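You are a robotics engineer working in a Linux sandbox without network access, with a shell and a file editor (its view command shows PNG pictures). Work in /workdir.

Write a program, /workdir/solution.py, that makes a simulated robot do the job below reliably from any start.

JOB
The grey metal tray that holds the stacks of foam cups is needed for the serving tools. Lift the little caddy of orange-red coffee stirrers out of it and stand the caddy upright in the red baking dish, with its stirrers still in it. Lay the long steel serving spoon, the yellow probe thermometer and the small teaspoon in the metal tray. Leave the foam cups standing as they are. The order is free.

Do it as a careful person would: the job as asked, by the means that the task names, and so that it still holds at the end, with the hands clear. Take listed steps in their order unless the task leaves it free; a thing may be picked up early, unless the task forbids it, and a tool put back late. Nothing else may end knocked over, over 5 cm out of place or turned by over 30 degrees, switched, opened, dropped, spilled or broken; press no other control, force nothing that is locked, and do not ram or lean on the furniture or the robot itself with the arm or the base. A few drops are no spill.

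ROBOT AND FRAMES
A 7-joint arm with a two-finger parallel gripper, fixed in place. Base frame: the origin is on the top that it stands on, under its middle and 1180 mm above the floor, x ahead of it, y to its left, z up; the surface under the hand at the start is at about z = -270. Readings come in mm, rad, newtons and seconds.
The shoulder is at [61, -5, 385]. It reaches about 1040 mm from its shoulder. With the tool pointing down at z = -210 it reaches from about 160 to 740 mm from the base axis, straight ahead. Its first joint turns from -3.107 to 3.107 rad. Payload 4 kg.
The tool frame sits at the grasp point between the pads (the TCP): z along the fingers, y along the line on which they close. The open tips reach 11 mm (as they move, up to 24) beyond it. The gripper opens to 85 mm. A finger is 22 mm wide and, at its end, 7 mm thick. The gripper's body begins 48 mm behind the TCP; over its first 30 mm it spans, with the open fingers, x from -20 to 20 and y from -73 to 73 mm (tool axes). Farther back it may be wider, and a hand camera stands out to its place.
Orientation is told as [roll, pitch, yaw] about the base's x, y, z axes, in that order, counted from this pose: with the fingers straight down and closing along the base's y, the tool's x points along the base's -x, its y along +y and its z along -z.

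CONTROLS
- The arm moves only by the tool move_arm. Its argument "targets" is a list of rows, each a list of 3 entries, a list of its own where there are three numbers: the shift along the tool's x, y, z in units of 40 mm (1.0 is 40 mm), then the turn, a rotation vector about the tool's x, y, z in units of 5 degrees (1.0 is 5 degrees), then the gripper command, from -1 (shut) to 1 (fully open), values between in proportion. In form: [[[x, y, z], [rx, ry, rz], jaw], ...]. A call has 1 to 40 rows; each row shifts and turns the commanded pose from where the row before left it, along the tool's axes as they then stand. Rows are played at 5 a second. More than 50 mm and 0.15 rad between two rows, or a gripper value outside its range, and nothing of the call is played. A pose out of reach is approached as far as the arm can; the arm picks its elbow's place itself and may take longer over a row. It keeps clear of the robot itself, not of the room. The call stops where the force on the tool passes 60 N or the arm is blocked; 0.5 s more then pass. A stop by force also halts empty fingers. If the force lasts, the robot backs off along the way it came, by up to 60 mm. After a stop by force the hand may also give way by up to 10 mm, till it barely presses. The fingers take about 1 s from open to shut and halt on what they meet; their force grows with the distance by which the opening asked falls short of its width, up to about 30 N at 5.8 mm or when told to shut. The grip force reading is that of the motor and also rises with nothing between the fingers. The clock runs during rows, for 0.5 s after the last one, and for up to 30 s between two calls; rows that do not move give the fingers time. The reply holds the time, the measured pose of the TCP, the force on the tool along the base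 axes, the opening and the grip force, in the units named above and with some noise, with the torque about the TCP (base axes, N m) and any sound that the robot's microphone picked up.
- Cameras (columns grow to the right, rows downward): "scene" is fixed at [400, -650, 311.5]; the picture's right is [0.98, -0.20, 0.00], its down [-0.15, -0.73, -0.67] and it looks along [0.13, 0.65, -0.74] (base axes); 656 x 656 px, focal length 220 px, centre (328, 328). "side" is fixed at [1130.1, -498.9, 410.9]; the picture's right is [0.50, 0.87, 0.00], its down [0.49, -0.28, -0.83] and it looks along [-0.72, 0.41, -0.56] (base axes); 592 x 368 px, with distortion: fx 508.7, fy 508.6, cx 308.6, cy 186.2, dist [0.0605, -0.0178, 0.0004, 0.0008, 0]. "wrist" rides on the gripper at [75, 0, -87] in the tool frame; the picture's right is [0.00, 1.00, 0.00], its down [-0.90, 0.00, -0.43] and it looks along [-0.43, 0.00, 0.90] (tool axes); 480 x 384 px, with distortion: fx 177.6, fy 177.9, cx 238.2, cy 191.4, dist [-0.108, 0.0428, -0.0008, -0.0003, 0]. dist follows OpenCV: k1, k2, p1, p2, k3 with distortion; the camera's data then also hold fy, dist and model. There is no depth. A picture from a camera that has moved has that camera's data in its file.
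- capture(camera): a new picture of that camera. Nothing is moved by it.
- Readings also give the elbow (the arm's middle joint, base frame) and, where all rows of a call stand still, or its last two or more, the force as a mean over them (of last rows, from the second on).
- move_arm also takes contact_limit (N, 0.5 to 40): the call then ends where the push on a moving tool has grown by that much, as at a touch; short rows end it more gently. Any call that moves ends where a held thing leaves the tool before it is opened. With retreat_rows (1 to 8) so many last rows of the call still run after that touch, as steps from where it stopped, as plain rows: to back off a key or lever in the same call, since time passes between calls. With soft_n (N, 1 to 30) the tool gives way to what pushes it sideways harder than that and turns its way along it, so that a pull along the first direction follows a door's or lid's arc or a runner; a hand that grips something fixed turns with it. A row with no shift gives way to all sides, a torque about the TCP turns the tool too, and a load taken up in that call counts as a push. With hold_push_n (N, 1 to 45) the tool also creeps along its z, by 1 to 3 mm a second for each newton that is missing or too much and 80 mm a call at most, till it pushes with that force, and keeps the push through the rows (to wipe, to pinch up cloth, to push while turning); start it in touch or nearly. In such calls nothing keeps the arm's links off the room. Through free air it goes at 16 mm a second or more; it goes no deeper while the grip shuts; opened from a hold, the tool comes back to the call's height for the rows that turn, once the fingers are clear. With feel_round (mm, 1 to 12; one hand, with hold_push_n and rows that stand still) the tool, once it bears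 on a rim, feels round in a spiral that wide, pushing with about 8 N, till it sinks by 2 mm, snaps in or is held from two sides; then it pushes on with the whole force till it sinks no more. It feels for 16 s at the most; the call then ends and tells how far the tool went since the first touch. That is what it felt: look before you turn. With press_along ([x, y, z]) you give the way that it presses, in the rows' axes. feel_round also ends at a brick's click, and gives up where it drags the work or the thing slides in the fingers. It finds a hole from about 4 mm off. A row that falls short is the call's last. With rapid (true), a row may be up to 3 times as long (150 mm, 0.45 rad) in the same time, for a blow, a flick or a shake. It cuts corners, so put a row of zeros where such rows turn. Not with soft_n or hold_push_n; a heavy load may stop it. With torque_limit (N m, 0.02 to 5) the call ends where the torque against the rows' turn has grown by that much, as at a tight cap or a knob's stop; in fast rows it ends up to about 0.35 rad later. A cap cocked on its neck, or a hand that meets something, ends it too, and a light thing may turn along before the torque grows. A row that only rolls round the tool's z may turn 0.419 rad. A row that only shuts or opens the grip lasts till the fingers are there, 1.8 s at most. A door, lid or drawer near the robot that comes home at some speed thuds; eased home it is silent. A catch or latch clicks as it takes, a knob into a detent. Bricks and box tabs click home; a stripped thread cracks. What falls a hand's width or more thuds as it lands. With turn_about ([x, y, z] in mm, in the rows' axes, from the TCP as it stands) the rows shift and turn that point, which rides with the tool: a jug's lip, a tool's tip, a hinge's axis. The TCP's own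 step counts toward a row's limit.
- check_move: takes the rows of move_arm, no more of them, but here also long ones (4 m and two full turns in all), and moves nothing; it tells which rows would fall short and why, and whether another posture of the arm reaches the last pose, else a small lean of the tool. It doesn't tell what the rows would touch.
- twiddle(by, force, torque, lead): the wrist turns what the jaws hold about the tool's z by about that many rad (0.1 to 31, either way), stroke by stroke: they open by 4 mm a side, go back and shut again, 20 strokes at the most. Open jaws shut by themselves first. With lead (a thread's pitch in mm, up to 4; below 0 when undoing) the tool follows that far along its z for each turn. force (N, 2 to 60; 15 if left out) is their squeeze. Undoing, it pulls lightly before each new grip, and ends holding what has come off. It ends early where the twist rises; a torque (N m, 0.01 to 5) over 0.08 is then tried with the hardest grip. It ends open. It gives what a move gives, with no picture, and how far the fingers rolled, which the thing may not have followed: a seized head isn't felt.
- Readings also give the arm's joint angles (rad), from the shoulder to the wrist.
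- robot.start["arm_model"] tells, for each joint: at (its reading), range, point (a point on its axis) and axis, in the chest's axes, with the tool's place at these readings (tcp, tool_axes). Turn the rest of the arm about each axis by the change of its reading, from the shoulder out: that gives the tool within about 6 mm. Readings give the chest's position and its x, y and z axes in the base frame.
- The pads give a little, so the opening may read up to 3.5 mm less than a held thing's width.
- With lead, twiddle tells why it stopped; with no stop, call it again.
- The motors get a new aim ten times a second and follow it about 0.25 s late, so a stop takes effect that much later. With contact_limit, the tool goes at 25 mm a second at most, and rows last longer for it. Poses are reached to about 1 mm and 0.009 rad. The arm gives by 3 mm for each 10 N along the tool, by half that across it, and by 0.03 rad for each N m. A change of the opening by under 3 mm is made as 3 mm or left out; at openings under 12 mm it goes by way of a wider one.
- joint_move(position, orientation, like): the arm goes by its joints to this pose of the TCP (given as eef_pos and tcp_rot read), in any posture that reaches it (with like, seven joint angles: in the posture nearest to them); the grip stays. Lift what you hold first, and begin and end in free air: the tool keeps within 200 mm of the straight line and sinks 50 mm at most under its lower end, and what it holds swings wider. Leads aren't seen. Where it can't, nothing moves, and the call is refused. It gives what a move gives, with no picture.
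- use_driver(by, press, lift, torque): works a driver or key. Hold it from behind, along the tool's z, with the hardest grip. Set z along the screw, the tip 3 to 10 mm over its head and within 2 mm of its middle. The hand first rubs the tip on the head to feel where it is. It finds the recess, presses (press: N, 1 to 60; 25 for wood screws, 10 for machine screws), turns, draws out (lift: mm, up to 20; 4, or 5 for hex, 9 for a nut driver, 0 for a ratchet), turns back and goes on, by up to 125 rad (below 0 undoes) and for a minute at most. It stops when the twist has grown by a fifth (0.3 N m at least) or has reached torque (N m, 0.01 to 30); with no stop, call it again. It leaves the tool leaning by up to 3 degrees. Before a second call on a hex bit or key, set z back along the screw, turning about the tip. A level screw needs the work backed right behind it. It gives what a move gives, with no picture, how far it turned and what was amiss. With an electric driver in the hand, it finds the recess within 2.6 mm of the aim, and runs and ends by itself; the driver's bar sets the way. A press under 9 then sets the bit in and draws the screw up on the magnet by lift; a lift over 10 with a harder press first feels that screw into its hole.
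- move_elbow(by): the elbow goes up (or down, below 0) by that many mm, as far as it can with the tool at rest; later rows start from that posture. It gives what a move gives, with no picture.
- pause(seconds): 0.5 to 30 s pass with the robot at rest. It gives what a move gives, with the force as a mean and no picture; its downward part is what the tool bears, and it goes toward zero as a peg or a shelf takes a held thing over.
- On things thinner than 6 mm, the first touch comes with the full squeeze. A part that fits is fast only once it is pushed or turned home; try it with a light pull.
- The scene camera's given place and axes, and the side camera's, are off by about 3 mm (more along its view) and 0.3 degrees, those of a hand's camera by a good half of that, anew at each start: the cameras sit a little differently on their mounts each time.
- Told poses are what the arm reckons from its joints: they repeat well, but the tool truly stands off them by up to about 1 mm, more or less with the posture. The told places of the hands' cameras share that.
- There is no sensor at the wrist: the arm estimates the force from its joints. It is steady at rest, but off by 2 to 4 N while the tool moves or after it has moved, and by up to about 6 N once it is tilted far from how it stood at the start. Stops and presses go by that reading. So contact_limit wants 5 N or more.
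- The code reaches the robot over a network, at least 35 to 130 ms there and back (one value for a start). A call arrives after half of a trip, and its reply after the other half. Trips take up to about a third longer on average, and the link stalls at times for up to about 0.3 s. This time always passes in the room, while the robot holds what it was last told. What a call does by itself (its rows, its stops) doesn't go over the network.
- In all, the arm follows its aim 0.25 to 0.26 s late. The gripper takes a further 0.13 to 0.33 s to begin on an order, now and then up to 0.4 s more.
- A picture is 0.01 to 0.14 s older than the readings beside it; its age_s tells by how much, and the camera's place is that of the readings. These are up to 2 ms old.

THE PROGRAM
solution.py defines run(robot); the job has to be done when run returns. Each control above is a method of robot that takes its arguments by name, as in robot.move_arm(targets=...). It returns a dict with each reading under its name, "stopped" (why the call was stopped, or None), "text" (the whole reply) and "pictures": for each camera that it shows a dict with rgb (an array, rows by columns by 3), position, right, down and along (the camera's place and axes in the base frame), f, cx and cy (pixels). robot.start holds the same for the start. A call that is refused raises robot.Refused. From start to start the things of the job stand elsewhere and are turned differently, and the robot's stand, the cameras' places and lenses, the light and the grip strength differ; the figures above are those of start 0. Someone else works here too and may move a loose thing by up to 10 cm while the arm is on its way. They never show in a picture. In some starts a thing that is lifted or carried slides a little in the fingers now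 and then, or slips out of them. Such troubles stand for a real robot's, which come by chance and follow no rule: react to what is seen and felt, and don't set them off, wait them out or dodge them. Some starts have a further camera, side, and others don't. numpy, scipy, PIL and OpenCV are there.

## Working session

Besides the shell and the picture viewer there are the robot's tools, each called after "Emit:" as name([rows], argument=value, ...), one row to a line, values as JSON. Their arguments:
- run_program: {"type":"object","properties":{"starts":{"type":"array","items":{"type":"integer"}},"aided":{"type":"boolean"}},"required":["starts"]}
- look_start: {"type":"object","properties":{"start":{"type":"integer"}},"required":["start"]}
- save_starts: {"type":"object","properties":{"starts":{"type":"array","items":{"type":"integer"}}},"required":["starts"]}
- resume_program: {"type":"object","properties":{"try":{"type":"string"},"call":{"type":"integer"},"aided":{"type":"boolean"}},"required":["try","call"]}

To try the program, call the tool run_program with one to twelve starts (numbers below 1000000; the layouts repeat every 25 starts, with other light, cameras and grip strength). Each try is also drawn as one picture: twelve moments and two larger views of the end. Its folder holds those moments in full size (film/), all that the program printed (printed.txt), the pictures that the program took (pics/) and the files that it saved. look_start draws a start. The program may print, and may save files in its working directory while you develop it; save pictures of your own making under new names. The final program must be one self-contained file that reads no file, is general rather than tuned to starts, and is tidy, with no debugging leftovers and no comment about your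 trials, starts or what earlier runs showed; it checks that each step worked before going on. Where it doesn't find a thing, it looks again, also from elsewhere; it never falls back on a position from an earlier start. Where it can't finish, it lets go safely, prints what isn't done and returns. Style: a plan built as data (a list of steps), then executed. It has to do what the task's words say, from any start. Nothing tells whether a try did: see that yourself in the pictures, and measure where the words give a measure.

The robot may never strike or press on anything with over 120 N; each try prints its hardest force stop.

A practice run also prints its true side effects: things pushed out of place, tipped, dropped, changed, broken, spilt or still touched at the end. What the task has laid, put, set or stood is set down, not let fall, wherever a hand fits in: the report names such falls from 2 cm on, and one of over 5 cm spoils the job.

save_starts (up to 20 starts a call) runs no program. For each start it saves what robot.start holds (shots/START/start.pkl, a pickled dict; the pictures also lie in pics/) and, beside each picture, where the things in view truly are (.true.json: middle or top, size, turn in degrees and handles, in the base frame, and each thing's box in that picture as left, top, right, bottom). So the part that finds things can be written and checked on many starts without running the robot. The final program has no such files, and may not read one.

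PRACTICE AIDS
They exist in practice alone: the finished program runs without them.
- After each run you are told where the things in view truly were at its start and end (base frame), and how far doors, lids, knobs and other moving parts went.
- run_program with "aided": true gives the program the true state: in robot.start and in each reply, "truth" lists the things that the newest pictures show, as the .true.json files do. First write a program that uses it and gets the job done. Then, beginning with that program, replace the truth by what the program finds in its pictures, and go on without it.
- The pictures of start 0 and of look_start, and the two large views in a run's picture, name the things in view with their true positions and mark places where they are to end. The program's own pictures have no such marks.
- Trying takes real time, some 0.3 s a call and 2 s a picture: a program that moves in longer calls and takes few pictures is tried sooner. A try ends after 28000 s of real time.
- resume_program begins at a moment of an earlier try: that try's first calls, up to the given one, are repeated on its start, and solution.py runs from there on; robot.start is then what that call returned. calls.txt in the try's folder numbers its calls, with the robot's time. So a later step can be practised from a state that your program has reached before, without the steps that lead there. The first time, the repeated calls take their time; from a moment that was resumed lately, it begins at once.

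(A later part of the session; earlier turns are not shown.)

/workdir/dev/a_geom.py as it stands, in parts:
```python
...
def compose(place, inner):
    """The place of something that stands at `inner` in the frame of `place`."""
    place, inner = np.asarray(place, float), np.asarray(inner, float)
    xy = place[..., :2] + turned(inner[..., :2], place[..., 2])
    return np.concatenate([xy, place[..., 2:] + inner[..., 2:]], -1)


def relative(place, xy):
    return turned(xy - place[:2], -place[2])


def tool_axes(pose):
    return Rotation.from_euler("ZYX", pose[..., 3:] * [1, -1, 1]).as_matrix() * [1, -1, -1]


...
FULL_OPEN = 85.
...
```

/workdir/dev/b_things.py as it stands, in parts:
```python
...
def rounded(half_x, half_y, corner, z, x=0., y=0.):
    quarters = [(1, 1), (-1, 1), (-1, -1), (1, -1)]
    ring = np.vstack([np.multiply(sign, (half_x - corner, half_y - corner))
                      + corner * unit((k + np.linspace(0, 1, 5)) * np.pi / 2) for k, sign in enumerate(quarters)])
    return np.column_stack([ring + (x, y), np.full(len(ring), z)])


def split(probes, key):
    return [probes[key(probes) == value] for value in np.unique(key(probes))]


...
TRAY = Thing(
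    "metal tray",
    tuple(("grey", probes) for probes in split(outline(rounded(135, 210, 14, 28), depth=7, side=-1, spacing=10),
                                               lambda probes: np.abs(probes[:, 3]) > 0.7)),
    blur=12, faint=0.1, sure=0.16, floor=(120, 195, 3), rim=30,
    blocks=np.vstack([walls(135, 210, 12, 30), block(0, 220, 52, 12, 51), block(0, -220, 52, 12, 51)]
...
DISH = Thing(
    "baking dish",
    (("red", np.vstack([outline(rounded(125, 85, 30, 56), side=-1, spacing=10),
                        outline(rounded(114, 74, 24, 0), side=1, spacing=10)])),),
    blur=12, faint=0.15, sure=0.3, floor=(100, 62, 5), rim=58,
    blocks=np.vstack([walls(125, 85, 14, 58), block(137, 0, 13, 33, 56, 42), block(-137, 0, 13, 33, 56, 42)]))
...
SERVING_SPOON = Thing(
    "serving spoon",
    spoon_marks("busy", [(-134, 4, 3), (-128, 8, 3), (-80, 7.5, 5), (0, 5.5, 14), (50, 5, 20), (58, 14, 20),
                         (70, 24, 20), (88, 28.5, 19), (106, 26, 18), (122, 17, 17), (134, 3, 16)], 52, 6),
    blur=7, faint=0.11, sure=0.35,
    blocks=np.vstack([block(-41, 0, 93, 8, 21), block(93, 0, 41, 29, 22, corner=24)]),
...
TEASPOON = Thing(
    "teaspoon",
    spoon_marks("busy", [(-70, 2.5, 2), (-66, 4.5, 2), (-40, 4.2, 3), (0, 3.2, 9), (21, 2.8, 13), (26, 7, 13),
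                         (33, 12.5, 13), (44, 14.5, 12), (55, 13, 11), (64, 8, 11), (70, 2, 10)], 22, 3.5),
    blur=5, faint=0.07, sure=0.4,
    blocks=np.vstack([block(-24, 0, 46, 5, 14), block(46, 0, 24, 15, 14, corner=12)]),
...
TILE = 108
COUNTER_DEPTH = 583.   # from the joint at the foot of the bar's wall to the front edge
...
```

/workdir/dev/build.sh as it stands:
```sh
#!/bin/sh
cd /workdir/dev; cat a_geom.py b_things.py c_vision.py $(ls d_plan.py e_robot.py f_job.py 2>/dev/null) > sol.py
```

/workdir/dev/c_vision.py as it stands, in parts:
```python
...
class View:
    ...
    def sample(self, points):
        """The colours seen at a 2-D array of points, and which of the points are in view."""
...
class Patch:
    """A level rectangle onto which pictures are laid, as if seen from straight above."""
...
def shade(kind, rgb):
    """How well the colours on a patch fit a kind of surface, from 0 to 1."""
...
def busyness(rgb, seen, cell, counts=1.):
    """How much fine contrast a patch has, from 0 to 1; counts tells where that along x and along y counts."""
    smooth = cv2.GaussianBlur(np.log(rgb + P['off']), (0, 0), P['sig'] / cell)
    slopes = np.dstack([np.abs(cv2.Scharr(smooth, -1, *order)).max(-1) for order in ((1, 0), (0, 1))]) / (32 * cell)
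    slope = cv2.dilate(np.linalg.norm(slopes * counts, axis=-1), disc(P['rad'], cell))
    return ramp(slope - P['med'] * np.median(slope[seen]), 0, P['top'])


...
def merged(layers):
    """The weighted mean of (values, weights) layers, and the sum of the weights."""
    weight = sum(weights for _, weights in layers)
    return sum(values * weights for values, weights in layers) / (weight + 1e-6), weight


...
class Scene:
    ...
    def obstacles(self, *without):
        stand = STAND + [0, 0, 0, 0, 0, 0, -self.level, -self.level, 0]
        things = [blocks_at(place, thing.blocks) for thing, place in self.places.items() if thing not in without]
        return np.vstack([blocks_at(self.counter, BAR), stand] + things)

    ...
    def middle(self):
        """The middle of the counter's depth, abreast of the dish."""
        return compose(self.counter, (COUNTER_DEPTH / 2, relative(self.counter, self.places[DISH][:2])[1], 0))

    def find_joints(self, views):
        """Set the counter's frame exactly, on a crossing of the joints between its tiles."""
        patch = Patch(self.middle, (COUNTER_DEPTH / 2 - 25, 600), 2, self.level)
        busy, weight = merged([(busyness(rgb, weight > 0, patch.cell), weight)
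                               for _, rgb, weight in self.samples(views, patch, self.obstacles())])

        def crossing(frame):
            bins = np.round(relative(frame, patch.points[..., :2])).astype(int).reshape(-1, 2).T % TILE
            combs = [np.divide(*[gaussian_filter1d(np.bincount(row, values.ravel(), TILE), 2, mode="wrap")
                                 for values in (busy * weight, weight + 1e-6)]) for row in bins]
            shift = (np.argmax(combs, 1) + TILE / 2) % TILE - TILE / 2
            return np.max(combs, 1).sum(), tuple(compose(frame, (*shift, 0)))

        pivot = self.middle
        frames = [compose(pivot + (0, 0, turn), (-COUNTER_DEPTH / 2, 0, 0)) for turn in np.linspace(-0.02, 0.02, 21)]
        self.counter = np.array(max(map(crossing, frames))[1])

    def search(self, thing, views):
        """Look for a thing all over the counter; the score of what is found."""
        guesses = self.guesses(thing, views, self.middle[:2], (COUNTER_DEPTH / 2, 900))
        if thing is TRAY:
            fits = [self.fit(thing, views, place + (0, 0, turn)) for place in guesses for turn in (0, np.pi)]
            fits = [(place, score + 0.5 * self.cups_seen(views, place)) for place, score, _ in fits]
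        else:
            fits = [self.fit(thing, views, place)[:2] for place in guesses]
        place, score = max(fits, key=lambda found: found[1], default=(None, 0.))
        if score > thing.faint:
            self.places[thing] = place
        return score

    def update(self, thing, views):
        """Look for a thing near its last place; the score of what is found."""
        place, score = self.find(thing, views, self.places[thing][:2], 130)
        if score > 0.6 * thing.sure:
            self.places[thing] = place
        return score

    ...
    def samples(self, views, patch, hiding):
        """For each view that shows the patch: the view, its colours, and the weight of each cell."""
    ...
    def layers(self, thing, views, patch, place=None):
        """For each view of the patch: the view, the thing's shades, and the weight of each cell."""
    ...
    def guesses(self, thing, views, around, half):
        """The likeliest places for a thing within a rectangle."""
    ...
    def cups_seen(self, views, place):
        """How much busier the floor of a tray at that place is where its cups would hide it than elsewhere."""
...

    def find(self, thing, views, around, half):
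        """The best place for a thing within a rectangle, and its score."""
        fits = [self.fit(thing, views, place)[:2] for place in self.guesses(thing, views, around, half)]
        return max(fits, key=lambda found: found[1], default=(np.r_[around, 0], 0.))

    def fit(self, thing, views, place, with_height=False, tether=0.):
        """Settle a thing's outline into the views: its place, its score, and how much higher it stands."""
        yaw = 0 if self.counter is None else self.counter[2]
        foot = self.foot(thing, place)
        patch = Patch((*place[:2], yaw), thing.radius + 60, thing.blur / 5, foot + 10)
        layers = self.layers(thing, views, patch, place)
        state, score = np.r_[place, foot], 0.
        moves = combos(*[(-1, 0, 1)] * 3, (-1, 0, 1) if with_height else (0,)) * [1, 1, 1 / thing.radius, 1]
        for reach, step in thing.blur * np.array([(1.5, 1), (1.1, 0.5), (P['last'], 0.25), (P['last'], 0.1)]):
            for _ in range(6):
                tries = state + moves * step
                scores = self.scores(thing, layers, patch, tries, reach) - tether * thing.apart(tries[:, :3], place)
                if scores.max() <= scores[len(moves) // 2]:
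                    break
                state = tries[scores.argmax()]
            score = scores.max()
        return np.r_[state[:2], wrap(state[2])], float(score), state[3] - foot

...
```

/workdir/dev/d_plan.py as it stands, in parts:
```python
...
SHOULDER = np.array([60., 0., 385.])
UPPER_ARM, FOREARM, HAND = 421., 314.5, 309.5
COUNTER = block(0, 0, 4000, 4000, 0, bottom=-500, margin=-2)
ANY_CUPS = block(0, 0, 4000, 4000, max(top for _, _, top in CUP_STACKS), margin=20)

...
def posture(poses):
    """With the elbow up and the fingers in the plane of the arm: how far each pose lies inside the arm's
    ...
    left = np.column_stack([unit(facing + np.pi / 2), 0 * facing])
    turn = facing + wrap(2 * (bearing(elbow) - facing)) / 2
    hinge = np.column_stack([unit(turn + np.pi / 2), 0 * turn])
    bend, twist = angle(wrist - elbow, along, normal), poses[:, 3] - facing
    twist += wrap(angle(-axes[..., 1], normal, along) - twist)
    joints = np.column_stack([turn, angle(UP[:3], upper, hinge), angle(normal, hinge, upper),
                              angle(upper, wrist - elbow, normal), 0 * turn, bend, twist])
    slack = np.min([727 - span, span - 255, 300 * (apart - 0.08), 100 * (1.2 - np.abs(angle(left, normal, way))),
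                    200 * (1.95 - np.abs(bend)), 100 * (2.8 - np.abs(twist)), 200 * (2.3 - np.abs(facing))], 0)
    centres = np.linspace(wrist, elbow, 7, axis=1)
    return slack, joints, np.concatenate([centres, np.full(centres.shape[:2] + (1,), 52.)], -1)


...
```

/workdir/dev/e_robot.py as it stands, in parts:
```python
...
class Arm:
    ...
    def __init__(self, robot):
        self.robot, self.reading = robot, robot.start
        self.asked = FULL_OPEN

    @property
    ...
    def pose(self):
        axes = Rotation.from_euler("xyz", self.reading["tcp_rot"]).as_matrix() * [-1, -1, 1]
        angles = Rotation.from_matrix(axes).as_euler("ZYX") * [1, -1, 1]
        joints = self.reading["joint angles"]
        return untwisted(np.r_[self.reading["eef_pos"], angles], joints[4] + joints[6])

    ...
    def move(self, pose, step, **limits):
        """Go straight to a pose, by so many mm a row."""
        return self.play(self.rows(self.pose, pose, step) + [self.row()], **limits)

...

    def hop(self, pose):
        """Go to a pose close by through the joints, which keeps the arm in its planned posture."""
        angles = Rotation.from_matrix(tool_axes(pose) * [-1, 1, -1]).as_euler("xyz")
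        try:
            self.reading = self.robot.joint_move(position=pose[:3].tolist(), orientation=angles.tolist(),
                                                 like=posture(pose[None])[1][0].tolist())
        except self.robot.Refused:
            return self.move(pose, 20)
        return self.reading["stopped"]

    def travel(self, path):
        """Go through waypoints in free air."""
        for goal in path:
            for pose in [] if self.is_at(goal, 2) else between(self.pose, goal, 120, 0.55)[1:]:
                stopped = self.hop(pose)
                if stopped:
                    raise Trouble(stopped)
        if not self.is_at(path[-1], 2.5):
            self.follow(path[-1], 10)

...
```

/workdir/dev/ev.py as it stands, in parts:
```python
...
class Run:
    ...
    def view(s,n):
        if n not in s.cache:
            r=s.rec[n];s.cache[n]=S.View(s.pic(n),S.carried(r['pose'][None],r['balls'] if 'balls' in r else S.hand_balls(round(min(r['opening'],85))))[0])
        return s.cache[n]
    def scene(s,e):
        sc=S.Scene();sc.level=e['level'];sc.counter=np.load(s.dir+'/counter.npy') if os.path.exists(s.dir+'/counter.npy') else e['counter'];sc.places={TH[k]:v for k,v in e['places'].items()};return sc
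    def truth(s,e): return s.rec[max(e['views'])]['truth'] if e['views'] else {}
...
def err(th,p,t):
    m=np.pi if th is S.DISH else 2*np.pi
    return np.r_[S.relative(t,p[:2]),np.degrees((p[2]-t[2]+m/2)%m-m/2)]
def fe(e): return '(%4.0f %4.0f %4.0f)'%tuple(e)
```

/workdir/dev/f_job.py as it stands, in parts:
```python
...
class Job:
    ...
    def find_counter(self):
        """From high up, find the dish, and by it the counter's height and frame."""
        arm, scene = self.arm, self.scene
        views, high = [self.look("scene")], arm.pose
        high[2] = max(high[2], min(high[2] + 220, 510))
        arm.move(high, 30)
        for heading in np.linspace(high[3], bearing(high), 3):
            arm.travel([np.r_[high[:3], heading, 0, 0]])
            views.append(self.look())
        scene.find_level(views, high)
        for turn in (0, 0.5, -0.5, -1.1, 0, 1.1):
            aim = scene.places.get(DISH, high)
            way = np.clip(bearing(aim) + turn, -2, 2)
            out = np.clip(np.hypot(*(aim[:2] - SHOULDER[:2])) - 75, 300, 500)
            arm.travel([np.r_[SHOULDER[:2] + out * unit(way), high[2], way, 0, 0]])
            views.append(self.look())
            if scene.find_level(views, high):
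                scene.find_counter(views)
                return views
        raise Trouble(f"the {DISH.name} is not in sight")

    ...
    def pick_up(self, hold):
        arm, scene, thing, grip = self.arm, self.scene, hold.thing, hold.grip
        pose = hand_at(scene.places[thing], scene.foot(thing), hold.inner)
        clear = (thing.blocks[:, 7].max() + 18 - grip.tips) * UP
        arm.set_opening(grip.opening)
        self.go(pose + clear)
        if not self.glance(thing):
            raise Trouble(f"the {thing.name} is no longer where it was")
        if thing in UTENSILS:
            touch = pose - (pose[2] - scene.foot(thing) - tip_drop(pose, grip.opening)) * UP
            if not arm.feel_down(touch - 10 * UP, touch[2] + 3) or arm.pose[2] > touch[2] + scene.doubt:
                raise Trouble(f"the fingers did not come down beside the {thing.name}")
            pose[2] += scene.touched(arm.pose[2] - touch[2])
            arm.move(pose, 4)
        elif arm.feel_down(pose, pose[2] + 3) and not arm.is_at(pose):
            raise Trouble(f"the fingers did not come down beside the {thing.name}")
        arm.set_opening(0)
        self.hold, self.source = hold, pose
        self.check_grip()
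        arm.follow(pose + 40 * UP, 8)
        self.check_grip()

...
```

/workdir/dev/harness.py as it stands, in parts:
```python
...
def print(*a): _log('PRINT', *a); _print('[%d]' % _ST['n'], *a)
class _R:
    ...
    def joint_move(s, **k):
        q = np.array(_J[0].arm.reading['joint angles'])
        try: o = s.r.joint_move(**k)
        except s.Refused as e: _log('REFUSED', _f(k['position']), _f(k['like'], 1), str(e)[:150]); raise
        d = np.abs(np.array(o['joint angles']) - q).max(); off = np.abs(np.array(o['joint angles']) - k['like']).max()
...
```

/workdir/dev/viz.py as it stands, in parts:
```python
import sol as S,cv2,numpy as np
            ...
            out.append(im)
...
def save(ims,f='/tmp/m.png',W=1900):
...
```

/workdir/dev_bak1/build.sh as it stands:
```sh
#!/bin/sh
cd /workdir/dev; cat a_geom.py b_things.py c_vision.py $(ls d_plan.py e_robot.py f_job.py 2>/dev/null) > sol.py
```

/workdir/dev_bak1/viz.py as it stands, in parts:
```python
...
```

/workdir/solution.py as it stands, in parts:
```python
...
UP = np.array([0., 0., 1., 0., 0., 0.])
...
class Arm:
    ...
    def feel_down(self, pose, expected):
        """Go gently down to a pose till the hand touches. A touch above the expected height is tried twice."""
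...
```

View /tmp/m.png

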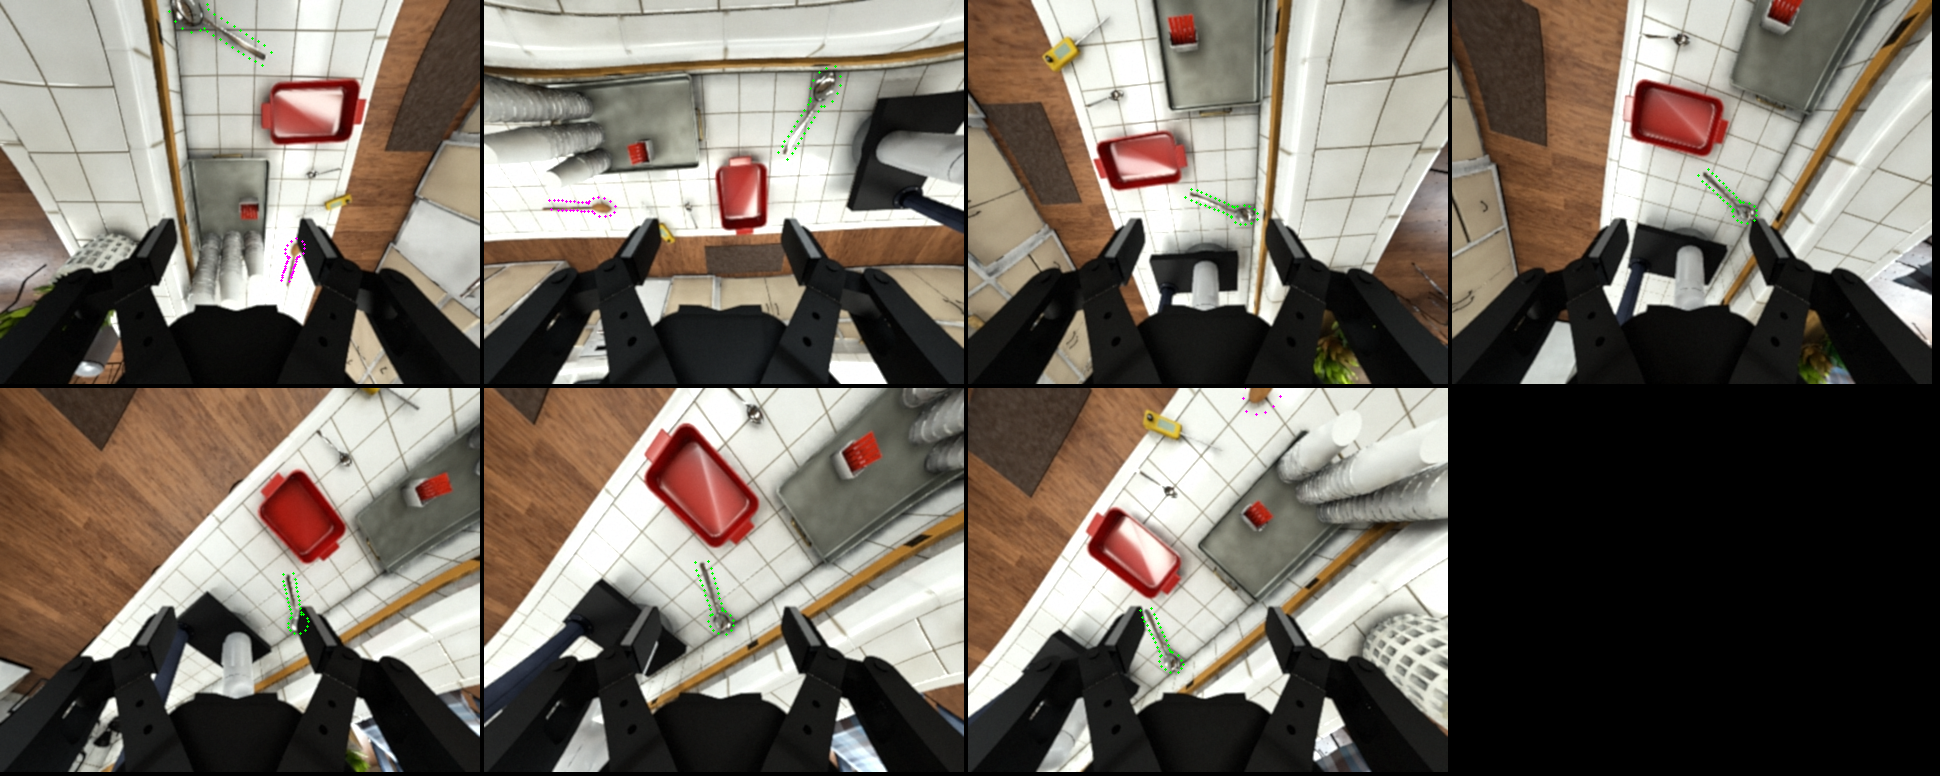

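```bash
cd /workdir/dev; cat > t11.py <<'E'
import os;os.environ['OMP_NUM_THREADS']=os.environ['OPENBLAS_NUM_THREADS']='1'
from ev import *
import sys,cv2,multiprocessing as mp
cv2.setNumThreads(1)
def brown(sc,V,p,x,r):
    P=S.Patch(S.compose(p,(x,0,0)),r,2,sc.level+10)
    L=[(S.shade('brown',rgb).mean(),w.mean()) for _,rgb,w in sc.samples(V,P,np.zeros((0,9)))]
    return S.merged(L)[0] if L else -1
def one(name):
    R=Run(name)
    e=[e for e in R.ev if e['op']=='search' and e['thing']=='teaspoon'][0];sc=R.scene(e)
    T=R.truth(e);V=[R.view(n) for n in e['views']]
    sc.places.pop(S.SERVING_SPOON,None)
    w=sc.places.get(S.WOODEN_SPOON)
    o='%s serv %.2f br %.2f | tea br %.2f'%(name[-7:],sc.fit(S.SERVING_SPOON,V,T['serving spoon'])[1],brown(sc,V,T['serving spoon'],92,12),brown(sc,V,T['teaspoon'],45,8))
    if w is not None: o+=' | wood %.2f br %.2f'%(sc.fit(S.WOODEN_SPOON,V,w)[1],brown(sc,V,w,109,12))
    return o+' wall %.0f'%S.relative(sc.counter,S.compose(T['serving spoon'],(92,0,0))[:2])[0]
rs=[os.path.basename(os.path.dirname(f)) for p in sys.argv[1].split(',') for f in sorted(glob.glob(f'/workdir/runs/{p}/rec.pkl'))]
with mp.Pool(2) as pool: print('\n'.join(pool.map(one,rs,1)))
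E
python3 t11.py '008*,010_start5*,011*'
cat > /tmp/q.py <<'E'
from ev import *
import viz,cv2
R=Run('011_start76');e=[e for e in R.ev if e['op']=='search' and e['thing']=='serving spoon'][0];sc=R.scene(e);T=R.truth(e)['serving spoon'];V=[R.view(n) for n in e['views']];th=S.SERVING_SPOON
print([ (fe(err(th,g,T)),round(sc.fit(th,V,g)[1],2)) for g in sc.guesses(th,V,sc.middle[:2],(S.COUNTER_DEPTH/2,900))])
P=S.Patch((*T[:2],sc.counter[2]),170,1.5,sc.level+10);ims=[]
for v,sh,w in sc.layers(th,V,P):
    b=np.dstack([sh['busy']*255]*3);b[w==0]=(0,0,90);ims.append(np.vstack([np.clip(v.sample(P.points)[0]*220,0,255),b]).astype('u1'))
viz.save(ims,W=1700)
E
rm -f /tmp/m.png; PYTHONPATH=. python3 /tmp/q.py
```

```text
start26 serv 0.31 br 0.07 | tea br 0.08 | wood 0.16 br 0.00 wall 44
start29 serv 0.43 br 0.13 | tea br 0.06 | wood 0.22 br 0.00 wall 526
start32 serv 0.29 br 0.17 | tea br 0.01 | wood 0.52 br 1.00 wall 239
start35 serv 0.55 br 0.08 | tea br 0.02 | wood 0.63 br 1.00 wall 424
start38 serv 0.27 br 0.38 | tea br 0.06 | wood 0.67 br 1.00 wall 244
start39 serv 0.36 br 0.26 | tea br 0.02 | wood 0.61 br 0.98 wall 120
start41 serv 0.53 br 0.16 | tea br 0.06 | wood 0.69 br 1.00 wall 425
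start44 serv 0.31 br 0.22 | tea br 0.03 | wood 0.64 br 0.97 wall 248
start46 serv 0.30 br 0.06 | tea br 0.06 | wood 0.60 br 1.00 wall 95
start49 serv 0.46 br 0.24 | tea br 0.10 | wood 0.66 br 1.00 wall 510
start53 serv 0.45 br 0.23 | tea br 0.09 | wood 0.62 br 1.00 wall 425
start55 serv 0.50 br 0.26 | tea br 0.14 | wood 0.66 br 1.00 wall 468
start35 serv 0.56 br 0.08 | tea br 0.01 | wood 0.62 br 1.00 wall 426
start39 serv 0.35 br 0.18 | tea br 0.04 | wood 0.59 br 1.00 wall 123
start76 serv 0.29 br 0.13 | tea br 0.04 wall 44
start77 serv 0.48 br 0.27 | tea br 0.11 | wood 0.61 br 1.00 wall 410
start81 serv 0.48 br 0.29 | tea br 0.06 | wood 0.63 br 1.00 wall 266
start82 serv 0.33 br 0.39 | tea br 0.10 | wood 0.62 br 1.00 wall 245
start83 serv 0.41 br 0.56 | tea br 0.13 | wood 0.72 br 1.00 wall 146
start84 serv 0.24 br 0.06 | tea br 0.00 | wood 0.52 br 0.99 wall 308
start86 serv 0.43 br 0.28 | tea br 0.18 | wood 0.71 br 1.00 wall 449
start87 serv 0.33 br 0.19 | tea br 0.03 | wood 0.63 br 1.00 wall 46
start88 serv 0.24 br 0.30 | tea br 0.02 | wood 0.64 br 1.00 wall 245
start90 serv 0.43 br 0.22 | tea br 0.12 | wood 0.70 br 1.00 wall 299Traceback (most recent call last):
  File "/tmp/q.py", line 1, in <module>
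    from ev import *
  File "/workdir/dev/ev.py", line 2, in <module>
    import sol as S,pickle,glob,numpy as np,cam,os
  File "/workdir/dev/sol.py", line 12, in <module>
    import cv2
ModuleNotFoundError: No module named 'cv2'
```

View /tmp/m.png

```text
The path /tmp/m.png does not exist. Please provide a valid path.
```

```bash
cd /workdir/dev; cat > q.py <<'E'
from ev import *
import viz,cv2,sys
ims=[]
for name in sys.argv[1].split(','):
    R=Run(name);e=[e for e in R.ev if e['op']=='search' and e['thing']=='serving spoon'][0];sc=R.scene(e);T=R.truth(e)['serving spoon'];V=[R.view(n) for n in e['views']];th=S.SERVING_SPOON
    print(name,[ (fe(err(th,g,T)),round(sc.fit(th,V,g)[1],2)) for g in sc.guesses(th,V,sc.middle[:2],(S.COUNTER_DEPTH/2,900))])
    P=S.Patch((*T[:2],sc.counter[2]),160,1.6,sc.level+10);L=sc.layers(th,V,P)
    for v,sh,w in sorted(L,key=lambda l:-l[2].mean())[:2]:
        b=np.dstack([sh['busy']*255]*3);b[w==0]=(0,0,90);ims.append(np.vstack([np.clip(v.sample(P.points)[0]*220,0,255),b]).astype('u1'))
viz.save(ims,W=1700)
E
rm -f /tmp/m.png; python3 q.py 011_start76,011_start84,011_start88,011_start82
```

```text
011_start76 [('(-620  625  -68)', 0.34), ('(  -4    0   -1)', 0.29), ('(-635  656  122)', 0.18), ('(-635  666  -61)', 0.17), ('(  -8   -2  177)', 0.13), ('(-298   75 -179)', 0.06), ('(-650  697  110)', 0.15)]
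011_start84 [('(  -3   -2    1)', 0.24), ('( -42  210   34)', 0.08), ('( 172  -13  172)', 0.12), ('(  11  233   27)', 0.08), ('( -43  204 -148)', 0.09), ('( 169   30 -162)', 0.12), ('(   3  229 -144)', 0.09)]
011_start88 [('(   8    3    1)', 0.24), ('( 185    1  179)', 0.17), ('( 106  -93  101)', 0.1), ('( 140  -84  108)', 0.13), ('( 139  -66  -69)', 0.09), ('( 246 -173    5)', 0.08), ('( 247 -163 -174)', 0.08)]
011_start82 [('(   3   -1   -1)', 0.33), ('( 149   68 -128)', 0.12), ('( 179   37 -154)', 0.11), ('( -50  474  -23)', 0.14), ('( 107  221  -31)', 0.04), ('( 179  -20  169)', 0.14), ('(   2   -5  177)', 0.11)]
```

View /tmp/m.png

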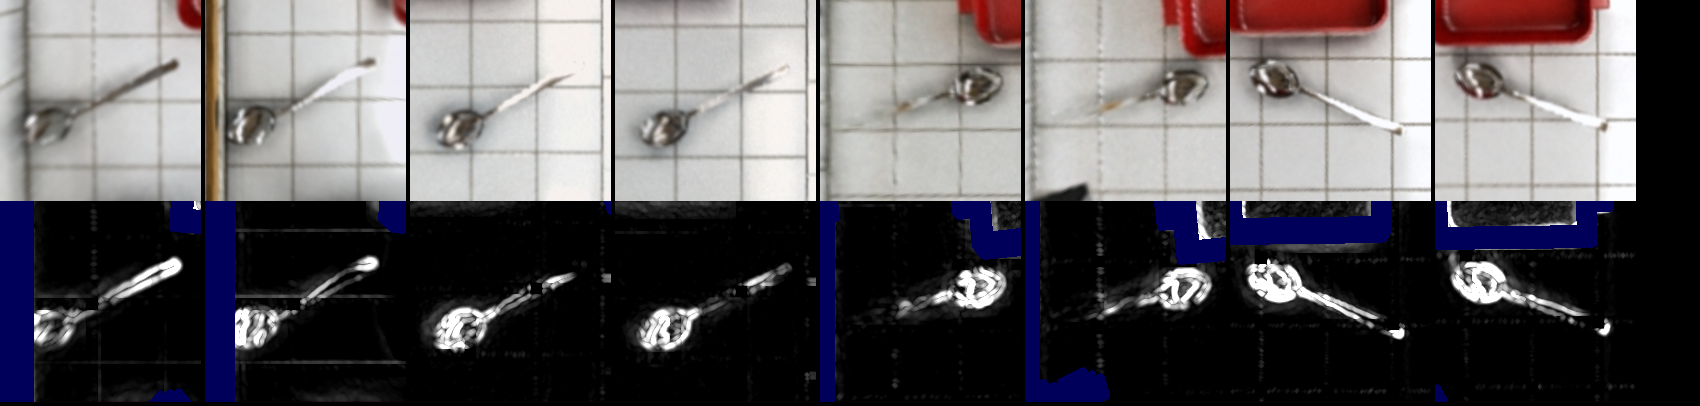

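```bash
cd /workdir/dev; python3 - <<'E'
s=open('c_vision.py').read()
a=s.index('    def find_joints');b=s.index('    def search(self')
s=s[:a]+'''    def find_joints(self, views):
        """Set the counter's height and frame exactly, so that the views agree on the joints between its tiles."""
        @lru_cache(maxsize=None)
        def lines(level):
            patch = Patch(pivot, (COUNTER_DEPTH / 2 - 25, 600), 2, level)
            return patch, *merged([(busyness(rgb, weight > 0, patch.cell), weight)
                                   for _, rgb, weight in self.samples(views, patch, self.obstacles())])

        def crossing(level, turn):
            patch, busy, weight = lines(level)
            frame = compose(pivot + (0, 0, turn), (-COUNTER_DEPTH / 2, 0, 0))
            bins = np.round(relative(frame, patch.points[..., :2])).astype(int).reshape(-1, 2).T % TILE
            combs = [np.divide(*[gaussian_filter1d(np.bincount(row, values.ravel(), TILE), 2, mode="wrap")
                                 for values in (busy * weight, weight + 1e-6)]) for row in bins]
            shift = (np.argmax(combs, 1) + TILE / 2) % TILE - TILE / 2
            return np.max(combs, 1).sum(), level, turn, tuple(compose(frame, (*shift, 0)))

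        pivot, level = self.middle, self.level
        for step in (4, 1):
            _, _, turn, _ = max(crossing(level, turn) for turn in np.linspace(-0.02, 0.02, 21))
            _, level, _, frame = max(crossing(level + step * k, turn) for k in range(-3, 4))
        self.level, self.counter = level, np.array(frame)
        self.places[DISH] = self.fit(DISH, views, self.places[DISH])[0]

'''+s[b:]
a=s.index('    def search(self');b=s.index('    def update(self')
s=s[:a]+'''    def search(self, thing, views):
        """Look for a thing all over the counter; the score of what is found."""
        place, score = self.find(thing, views, self.middle[:2], (COUNTER_DEPTH / 2, 900))
        if score > thing.faint:
            self.places[thing] = place
        return score

'''+s[b:]
a=s.index('    def find(self');b=s.index('    def fit(self')
s=s[:a]+'''    def wooden(self, thing, views, place):
        """Whether the bowl of a spoon at that place is brown all over."""
        middle, _, _, _, half_width = thing.blocks[-1, :5]
        patch = Patch(compose(place, (middle, 0, 0)), half_width / 2, 2, self.level + 10)
        return merged([(0, 0)] + [(shade("brown", rgb).mean(), weight.mean())
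                                  for _, rgb, weight in self.samples(views, patch, [])])[0] > 0.8

    def find(self, thing, views, around, half):
        """The best place for a thing within a rectangle, and its score."""
        guesses = self.guesses(thing, views, around, half)
        if thing is TRAY and TRAY not in self.places:
            fits = [self.fit(thing, views, place + (0, 0, turn)) for place in guesses for turn in (0, np.pi)]
            fits = [(place, score + 0.5 * self.cups_seen(views, place)) for place, score, _ in fits]
        else:
            fits = [self.fit(thing, views, place)[:2] for place in guesses]
        if thing in (SERVING_SPOON, TEASPOON):
            fits = [(place, score) for place, score in fits if not self.wooden(thing, views, place)]
        return max(fits, key=lambda found: found[1], default=(np.r_[around, 0], 0.))

'''+s[b:]
open('c_vision.py','w').write(s)
E
sh build.sh
cat > t12.py <<'E'
import os;os.environ['OMP_NUM_THREADS']=os.environ['OPENBLAS_NUM_THREADS']='1'
from ev import *
import sys,cv2,time,multiprocessing as mp
cv2.setNumThreads(1)
def one(name):
    R=Run(name)
    e=[e for e in R.ev if e['op']=='search' and e['thing']=='metal tray'][0];sc=R.scene(e)
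    V=[R.view(n) for n in e['views']][1:];l0=sc.level;t=time.time();c=sc.counter
    sc.find_joints(V);T=-270.3 if l0<-100 else 0
    return '%s %.1f>%.1f %s'%(name[-2:],l0-T,sc.level-T,fe(err(S.DISH,sc.places[S.DISH],R.truth(e)['baking dish'])))
rs=[os.path.basename(os.path.dirname(f)) for p in sys.argv[1].split(',') for f in sorted(glob.glob(f'/workdir/runs/{p}/rec.pkl'))]
with mp.Pool(2) as pool: print(' | '.join(pool.map(one,rs,1)))
E
time python3 t12.py '008*,010_start5*,011*'
```

```text
26 -3.8>-2.8 (  -3    1   -0) | 29 0.2>1.2 (  -0    3    0) | 32 -3.8>-2.8 (  -1    1    0) | 35 1.4>0.4 (  -2    2   -0) | 38 -2.1>-2.1 (   3   -1    0) | 39 -3.0>1.0 (   2   -1    0) | 41 -0.3>-0.3 (   1    3   -0) | 44 -5.1>-3.1 (   3   -1    1) | 46 -1.0>2.0 (   1    1    1) | 49 -3.0>-4.0 (   1   -1   -0) | 53 1.8>-4.2 (  -1   -2    0) | 55 2.0>-6.0 (   3   -0    0) | 35 5.0>1.0 (  -2    1   -0) | 39 -0.6>1.4 (   2   -1    0) | 76 2.0>3.0 (  -1    2    0) | 77 6.2>0.2 (  -0   -1    1) | 81 3.7>3.7 (  -0    2    1) | 82 1.6>-5.4 (   3    0   -0) | 83 0.3>-4.7 (  -1    0   -0) | 84 7.5>7.5 (   2    2    1) | 86 9.6>4.6 (  -2   -2   -0) | 87 4.3>1.3 (   1    0    0) | 88 5.2>-0.8 (   1    1   -1) | 90 4.9>3.9 (  -0    1    0)
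real	1m29.424s
user	2m51.919s
sys	0m1.021s
```

```bash
cd /workdir/dev; python3 - <<'E'
s=open('c_vision.py').read();o=open('../runs/011_start35/solution.py').read()
a=s.index('    def find_joints');b=s.index('    def search(self')
s=s[:a]+o[o.index('    def find_joints'):o.index('    def search(self')]+s[b:]
open('c_vision.py','w').write(s)
s=open('b_things.py').read()
s=s.replace("rounded(125, 85, 30, 56), side=-1","rounded(125, 85, 30, 59), side=-1").replace("rounded(114, 74, 24, 0), side=1","rounded(114, 74, 24, 3), side=1")
open('b_things.py','w').write(s)
s=open('f_job.py').read()
s=s.replace("arm.feel_down(touch - 10 * UP, touch[2] + 3)","arm.feel_down(touch - 20 * UP, touch[2] + 3)")
open('f_job.py','w').write(s)
E
grep -B1 -A1 -E 'REFUSED|BIG' ../runs/011_start35/log.txt | cut -c1-230 | head -32; grep -h OFF ../runs/011*/log.txt | cut -c1-150
```

```text
[58 115s] hop 0.56 (-29 379 72)(1.57 0.27 -0.00) w 38.4 F (-2 -0 3) q (1.9 0.8 0.1 2.3 -0.0 -0.2 -0.3)  
[58 115s] REFUSED (-25 365 72) (2.2 0.8 0.3 2.3 0.0 -0.2 -0.8) it found no way there; nothing moved
[59 118s] move 6  (-24 364 72)(1.18 0.32 -0.00) w 38.4 F (-2 0 2) q (2.0 0.8 -0.0 2.3 -0.9 -0.3 0.1)  
[59 118s] REFUSED (-21 351 72) (2.4 0.9 0.5 2.3 0.0 -0.1 -1.3) it found no way there; nothing moved
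[60 120s] move 6  (-22 351 72)(0.79 0.36 0.00) w 38.4 F (-0 2 -0) q (2.0 0.8 -0.2 2.3 -1.4 -0.5 0.1)  
[60 120s] REFUSED (-17 337 72) (2.5 0.9 0.5 2.2 0.0 0.2 -1.8) it found no way there; nothing moved
[61 122s] move 6  (-16 337 72)(0.41 0.40 -0.00) w 38.4 F (-3 1 0) q (1.9 0.9 -0.3 2.2 -1.8 -0.6 0.1)  
--
[66 130s] pick_up serving spoon (8 0 28)(0.00 0.40 0.00)
[66 130s] REFUSED (-17 336 80) (2.5 0.9 0.5 2.2 0.0 0.2 -1.8) it found no way there; nothing moved
[67 133s] move 2  (-17 336 79)(0.40 0.40 0.00) w 9.7 F (-1 0 1) q (1.9 0.9 -0.4 2.2 -1.8 -0.7 0.1)  
[67 133s] REFUSED (63 398 79) (2.2 0.9 0.5 2.1 0.0 0.1 -1.5) it found no way there; nothing moved
[68 135s] move 7  (63 399 79)(0.40 0.40 0.00) w 9.7 F (0 -0 2) q (1.7 0.9 -0.3 2.1 -1.7 -0.6 0.4)  
[68 135s] REFUSED (142 461 79) (2.0 0.9 0.5 2.0 0.0 0.2 -1.3) it found no way there; nothing moved
[69 137s] move 7  (142 461 80)(0.40 0.40 0.00) w 9.7 F (-2 -1 -2) q (1.4 0.9 -0.3 2.0 -1.8 -0.6 0.7)  
[69 137s] REFUSED (222 523 80) (1.7 1.0 0.4 1.8 0.0 0.3 -1.1) it found no way there; nothing moved
[70 139s] move 7  (222 523 79)(0.40 0.40 0.00) w 9.7 F (-1 -2 -0) q (1.3 0.9 -0.3 1.7 -1.9 -0.6 1.0)  
[70 139s] REFUSED (302 585 80) (1.5 1.0 0.4 1.5 0.0 0.4 -1.0) it found no way there; nothing moved
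[71 141s] move 7  (301 585 80)(0.40 0.40 0.00) w 9.7 F (-2 -2 2) q (1.1 1.1 -0.4 1.4 -2.0 -0.7 1.4)  
[71 141s] REFUSED (410 572 82) (1.3 1.1 0.3 1.4 0.0 0.4 -0.8) it found no way there; nothing moved
[72 143s] move 7  (410 573 81)(0.43 0.41 0.01) w 9.7 F (-2 -2 -0) q (0.9 1.1 -0.4 1.4 -2.0 -0.7 1.6)  
[72 143s] REFUSED (518 559 83) (1.1 1.1 0.2 1.2 0.0 0.5 -0.6) it found no way there; nothing moved
[73 146s] move 7  (518 560 83)(0.45 0.40 0.00) w 9.7 F (-2 0 1) q (0.7 1.2 -0.5 1.2 -2.1 -0.7 1.9)  
[73 146s] REFUSED (626 546 85) (0.9 1.2 0.2 0.8 0.0 0.7 -0.4) it found no way there; nothing moved
[74 148s] move 7  (626 546 85)(0.47 0.40 -0.01) w 9.7 F (-2 -1 0) q (0.6 1.3 -0.6 0.8 -2.2 -0.8 2.3)  
--
[80 157s] move 4  (626 546 78)(0.47 0.40 0.00) w 25.2 F (-2 -0 2) q (0.6 1.3 -0.6 0.8 -2.1 -0.8 2.3)  
[81 166s] hop 2.69 BIG (587 525 130)(0.47 0.27 0.00) w 25.2 F (-2 0 1) q (0.9 1.1 0.1 0.9 0.0 0.9 -0.4)  
[82 167s] hop 0.20 (548 505 182)(0.47 0.15 0.00) w 25.2 F (-1 0 3) q (0.8 1.0 0.1 0.9 -0.0 1.1 -0.3)  
[15 23s] hop 0.19 OFF (226 272 469)(0.84 -0.00 0.00) w 85.3 F (0 -2 2) q (0.8 0.0 -0.2 1.6 0.0 1.5 -0.2)  
[69 137s] hop 0.28 OFF (361 -71 29)(-1.41 -0.10 0.00) w 69.9 F (-0 -0 1) q (-0.4 0.9 -0.1 2.3 -0.3 0.0 -0.8)  
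[62 123s] hop 0.26 OFF (451 29 -145)(-1.30 -0.10 0.00) w 70.0 F (-1 -2 1) q (-0.1 1.4 -0.1 1.8 -0.4 -0.0 -0.9)  
[87 165s] hop 0.38 OFF (500 120 -90)(1.35 0.30 0.00) w 38.0 F (0 -2 1) q (-0.2 1.3 -0.3 1.8 0.6 0.0 0.9)  
[148 258s] hop 0.18 OFF (397 -292 -191)(-1.57 0.10 -0.00) w 6.4 F (0 -3 0) q (-0.6 1.5 0.1 1.7 -0.3 -0.0 -0.6)  
```

```bash
cd /workdir/dev; python3 - <<'E'
s=open('e_robot.py').read()
old=s[s.index("    def hop(self"):s.index("    def travel(self")]
new='''    def hop(self, pose):
        """Go to a pose close by through the joints, which keeps the arm in its planned posture.

        From another posture that would swing the hand about, so low down it then goes straight instead.
        """
        joints = posture(pose[None])[1][0]
        if pose[2] < self.open_air and np.abs(joints - self.reading["joint angles"]).max() > 1:
            return self.move(pose, 20)
        angles = Rotation.from_matrix(tool_axes(pose) * [-1, 1, -1]).as_euler("xyz")
        try:
            self.reading = self.robot.joint_move(position=pose[:3].tolist(), orientation=angles.tolist(),
                                                 like=joints.tolist())
        except self.robot.Refused:
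            return self.move(pose, 20)
        return self.reading["stopped"]

'''
s=s.replace(old,new).replace("        self.asked = FULL_OPEN\n","        self.asked = FULL_OPEN      # the opening that the fingers are told to have\n        self.open_air = -np.inf     # the height from which nothing stands near the hand\n")
open('e_robot.py','w').write(s)
s=open('f_job.py').read()
s=s.replace("""                scene.find_counter(views)
                return views""","""                scene.find_counter(views)
                arm.open_air = scene.level + 410
                return views""")
open('f_job.py','w').write(s)
s=open('d_plan.py').read()
s=s.replace("""200 * (2.3 - np.abs(facing))], 0)""","""
                    200 * (2.3 - np.abs(facing)), 200 * (POLE_TURN - turn)], 0)""").replace("100 * (2.8 - np.abs(twist)), \n","100 * (2.8 - np.abs(twist)),\n")
s=s.replace("UPPER_ARM, FOREARM, HAND = 421., 314.5, 309.5\n","UPPER_ARM, FOREARM, HAND = 421., 314.5, 309.5\nPOLE_TURN = 2.0   # of the first joint, where the upper arm meets the pole of the stand\n")
open('d_plan.py','w').write(s)
E
sh build.sh; cat t9.py; cat data.py
```

```text
# offline planner test with true places
import sol as S;from data import *
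import time,sys
NAMES={'caddy':S.CADDY,'tray':S.TRAY,'dish':S.DISH,'spoon':S.SERVING_SPOON,'thermometer':S.THERMOMETER,'teaspoon':S.TEASPOON}
CT={1:(-200,90),4:(-200,90),10:(-198,135),21:(-198,135),16:(150,45),20:(150,45)}
def scene_of(s):
    T=truth(s);sc=S.Scene();sc.level=T['z'];o,a=CT.get(s%25,(150,0));a=np.radians(a);sc.counter=np.r_[S.unit(a)*o,a]
    for k,t in NAMES.items(): sc.places[t]=T[k]
    return sc
if __name__=='__main__':
  for s in map(int,sys.argv[1:]) if sys.argv[1:] else range(25):
    sc=scene_of(s);line=f'{s:2d}';t0=time.time()
    for th,co in ((S.CADDY,S.DISH),(S.SERVING_SPOON,S.TRAY),(S.THERMOMETER,S.TRAY),(S.TEASPOON,S.TRAY)):
      line+=' |'
      for k in range(5):
        H=S.holds_of(sc,th,sc.places[th]);P=S.plan_transfer(sc,H,co)
        if P: break
        try: h,e,m=S.plan_pull(sc,th)
        except S.Trouble: line+=' NOPULL(%d)'%len(H);break
        line+=' pull%.1f'%h[4];sc.places[th]=m
      if not P: line+=' FAIL';continue
      hold,pose=P;g=S.hand_at(sc.places[th],sc.foot(th),hold.inner)
      try: r=S.plan_route(sc,g,pose+50*S.UP,hold.balls,S.hazards(sc,th),3);rs='v%d z%.0f'%(len(r)-3,r[0][2]-sc.level)
      except S.Trouble: rs='NOROUTE'
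      sc.places[th]=hold.place(pose);q=S.relative(sc.places[co],sc.places[th][:2])
      line+=' %s f%d l%.1f r%.2f>(%.0f,%.0f,%.0f) %s'%(th.grips.index(hold.grip),hold.inner[3]>2,hold.inner[4],hold.inner[5],*q,np.degrees(S.wrap(sc.places[th][2]-sc.places[co][2])),rs)
    print(line,'%.0fs'%(time.time()-t0),flush=True)
import pickle,json,glob,numpy as np
from scipy.spatial.transform import Rotation as Rot
R0=np.diag([-1.,1,-1])
def start(s): return pickle.load(open(f'/workdir/shots/{s}/start.pkl','rb'))
def truth(s):
    T={}
    for k in (s%25,s%25+25):
      for f in sorted(glob.glob(f'/workdir/shots/{k}/pics/*.true.json')):
        for t in json.load(open(f))['things']: T.setdefault(t['name'],t)
    g=lambda n:np.array([*T[n].get('centre',T[n].get('top'))[:2],np.radians(T[n]['yaw'])])
    return dict(z=T['teaspoon']['foot_top_z'][0],caddy=g('stirrer caddy'),tray=g('galvanised cup tray'),dish=g('dish'),spoon=g('serving spoon'),thermometer=g('probe thermometer'),teaspoon=g('teaspoon'))
def tool(r): return np.array(r['eef_pos'],float),Rot.from_euler('xyz',r['tcp_rot']).as_matrix()@R0
def recs(run): return pickle.load(open(f'/workdir/runs/{run}/recs.pkl','rb'))
def pose_of(r):
    p,R=tool(r);h,l,ro=Rot.from_matrix(R*[1,-1,-1]).as_euler('ZYX');return np.r_[p,h,-l,ro]
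def view_of(S,r,cam='wrist'):
    return S.View(r['pictures'][cam],S.carried(pose_of(r)[None],S.hand_balls(min(85.,round(r['opening']))))[0])
def err(p,t,half=False):
    d=np.array(p)-t;m=np.pi if half else 2*np.pi
    c,s=np.cos(t[2]),np.sin(t[2])
    return '(%5.1f %5.1f %6.1f)'%(c*d[0]+s*d[1],c*d[1]-s*d[0],np.degrees((d[2]+m/2)%m-m/2))
```

```bash
cd /workdir/dev; sed -i 's/CT={1:(-200,90),4:(-200,90),10:(-198,135),21:(-198,135),16:(150,45),20:(150,45)}/CT={1:(-204,90),4:(-204,90),10:(-206,135),21:(-206,135),16:(147,45),20:(147,45)}/; s/CT.get(s%25,(150,0))/CT.get(s%25,(147,0))/' t9.py; export OMP_NUM_THREADS=1 OPENBLAS_NUM_THREADS=1; (python3 t9.py 1 4 10 21 13 14 16 > /tmp/a.txt &  python3 t9.py 19 20 24 0 5 17 18 22 23 > /tmp/b.txt; wait); cat /tmp/a.txt /tmp/b.txt; python3 e1.py '011_start[78]*' serv,tea search v=1
```

```text
 1 | 0 f1 l0.2 r0.00>(0,0,180) v0 z125 | 0 f0 l0.1 r-0.09>(-30,51,-108) v1 z100 | pull0.6 0 f0 l0.2 r-0.13>(58,56,-90) v0 z80 | 0 f0 l0.3 r0.07>(-51,110,-108) v0 z80 5s
 4 | 0 f1 l0.3 r0.00>(-0,-0,-180) v0 z125 | 0 f0 l-0.2 r0.00>(4,68,50) v1 z80 | 0 f0 l0.6 r0.07>(37,19,-130) v0 z60 | 0 f1 l0.1 r0.00>(-68,104,90) v1 z80 5s
10 | 0 f1 l0.3 r0.00>(0,-0,-0) v0 z125 | 0 f1 l0.2 r0.00>(4,50,108) v1 z100 | pull1.0 pull0.6 0 f0 l0.4 r0.07>(-67,56,-78) v0 z80 | 0 f0 l0.1 r0.00>(76,104,-90) v0 z60 6s
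21 | 0 f1 l0.3 r0.00>(0,0,150) v0 z125 | 0 f0 l-0.3 r-0.17>(6,66,50) v1 z100 | 0 f1 l0.1 r0.00>(-84,74,78) v1 z80 | 0 f1 l0.5 r0.07>(61,2,90) v0 z80 5s
13 | 0 f0 l-0.1 r0.00>(0,-0,-150) v1 z160 | 0 f0 l-0.0 r0.00>(4,50,108) v2 z125 | pull0.7 0 f0 l0.1 r0.13>(66,50,96) v1 z80 | 0 f1 l0.2 r0.00>(-76,62,-84) v1 z60 10s
14 | 0 f0 l-0.1 r0.00>(0,0,-180) v1 z300 | 0 f1 l0.1 r0.00>(-68,50,-78) v2 z160 | 0 f1 l-0.0 r0.00>(60,62,-90) v1 z100 | 0 f1 l0.1 r0.15>(-15,92,-90) v1 z80 10s
16 | 0 f1 l-0.1 r0.00>(0,0,15) v0 z125 | 0 f0 l-0.0 r0.00>(-68,50,-78) v0 z125 | 0 f1 l0.1 r-0.13>(58,44,90) v0 z80 | 0 f0 l-0.1 r0.00>(-20,104,-90) v0 z80 5s
19 | 0 f0 l0.1 r0.00>(-0,0,45) v2 z125 | 0 f0 l-0.0 r0.00>(4,50,108) v2 z125 | 0 f1 l-0.1 r0.00>(-68,50,-78) v1 z60 | 0 f0 l-0.0 r0.07>(51,104,90) v0 z60 9s
20 | 0 f1 l-0.1 r0.00>(-0,0,-150) v0 z125 | 0 f0 l-0.0 r0.00>(-68,50,-78) v0 z125 | 0 f1 l0.2 r0.00>(60,44,90) v0 z60 | 0 f0 l-0.0 r0.00>(-20,104,-90) v1 z80 7s
24 | 0 f0 l-0.1 r0.00>(0,-0,30) v2 z125 | 0 f0 l-0.1 r0.09>(2,49,108) v1 z80 | 0 f1 l-0.0 r0.00>(-68,38,-78) v0 z60 | 0 f1 l-0.0 r0.00>(68,104,-90) v1 z80 9s
 0 | 0 f1 l-0.1 r0.00>(-0,0,-180) v0 z125 | 0 f0 l-0.0 r0.00>(-68,50,-78) v0 z125 | 0 f1 l-0.1 r0.00>(60,44,90) v0 z60 | 0 f0 l-0.1 r-0.07>(-21,104,-90) v0 z80 7s
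 5 | 0 f1 l-0.1 r0.00>(-0,0,-165) v0 z125 | 0 f0 l-0.0 r0.00>(-68,50,-78) v0 z125 | 0 f1 l-0.1 r0.00>(60,44,90) v1 z60 | 0 f1 l0.2 r0.07>(-27,104,96) v0 z60 6s
17 | 0 f0 l-0.1 r0.00>(0,0,-0) v0 z125 | 0 f0 l-0.0 r0.00>(-68,50,-78) v1 z100 | 0 f1 l-0.0 r0.07>(61,44,90) v0 z60 | 0 f0 l0.1 r0.00>(-20,104,-90) v1 z80 6s
18 | 0 f1 l-0.1 r0.00>(-0,0,-165) v0 z125 | 0 f0 l-0.1 r0.00>(-68,50,-78) v0 z100 | 0 f0 l0.3 r0.00>(60,50,-90) v0 z60 | 0 f1 l-0.0 r0.00>(-20,92,90) v0 z80 6s
22 | 0 f1 l-0.0 r0.00>(0,0,-180) v0 z125 | 0 f1 l-0.0 r0.00>(4,50,108) v1 z100 | 0 f0 l0.1 r0.07>(-67,62,-78) v1 z160 | 0 f1 l-0.1 r0.00>(76,50,90) v0 z60 7s
23 | 0 f1 l-0.1 r0.00>(0,0,15) v0 z125 | 0 f0 l-0.0 r0.00>(-68,50,-78) v0 z125 | 0 f0 l0.1 r-0.13>(42,62,-90) v1 z80 | 0 f1 l0.1 r0.07>(-27,104,90) v0 z60 7s
serving spoon search               n  9 wrong 1 true min 0.24 med 0.33 | false med 0.14 max 0.34 | margin -0.05 | err max (   7    2    1)
       011_start76 24 0.29 (  -4    1    0) false 0.34 (-622  625  -66)
teaspoon search                    n  9 wrong 0 true min 0.23 med 0.40 | false med 0.14 max 0.24 | margin 0.10 | err max (   5    4    2)
       011_start84 39 0.23 (  -0    1   -1) false 0.13 (-336 -155 -104)
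```

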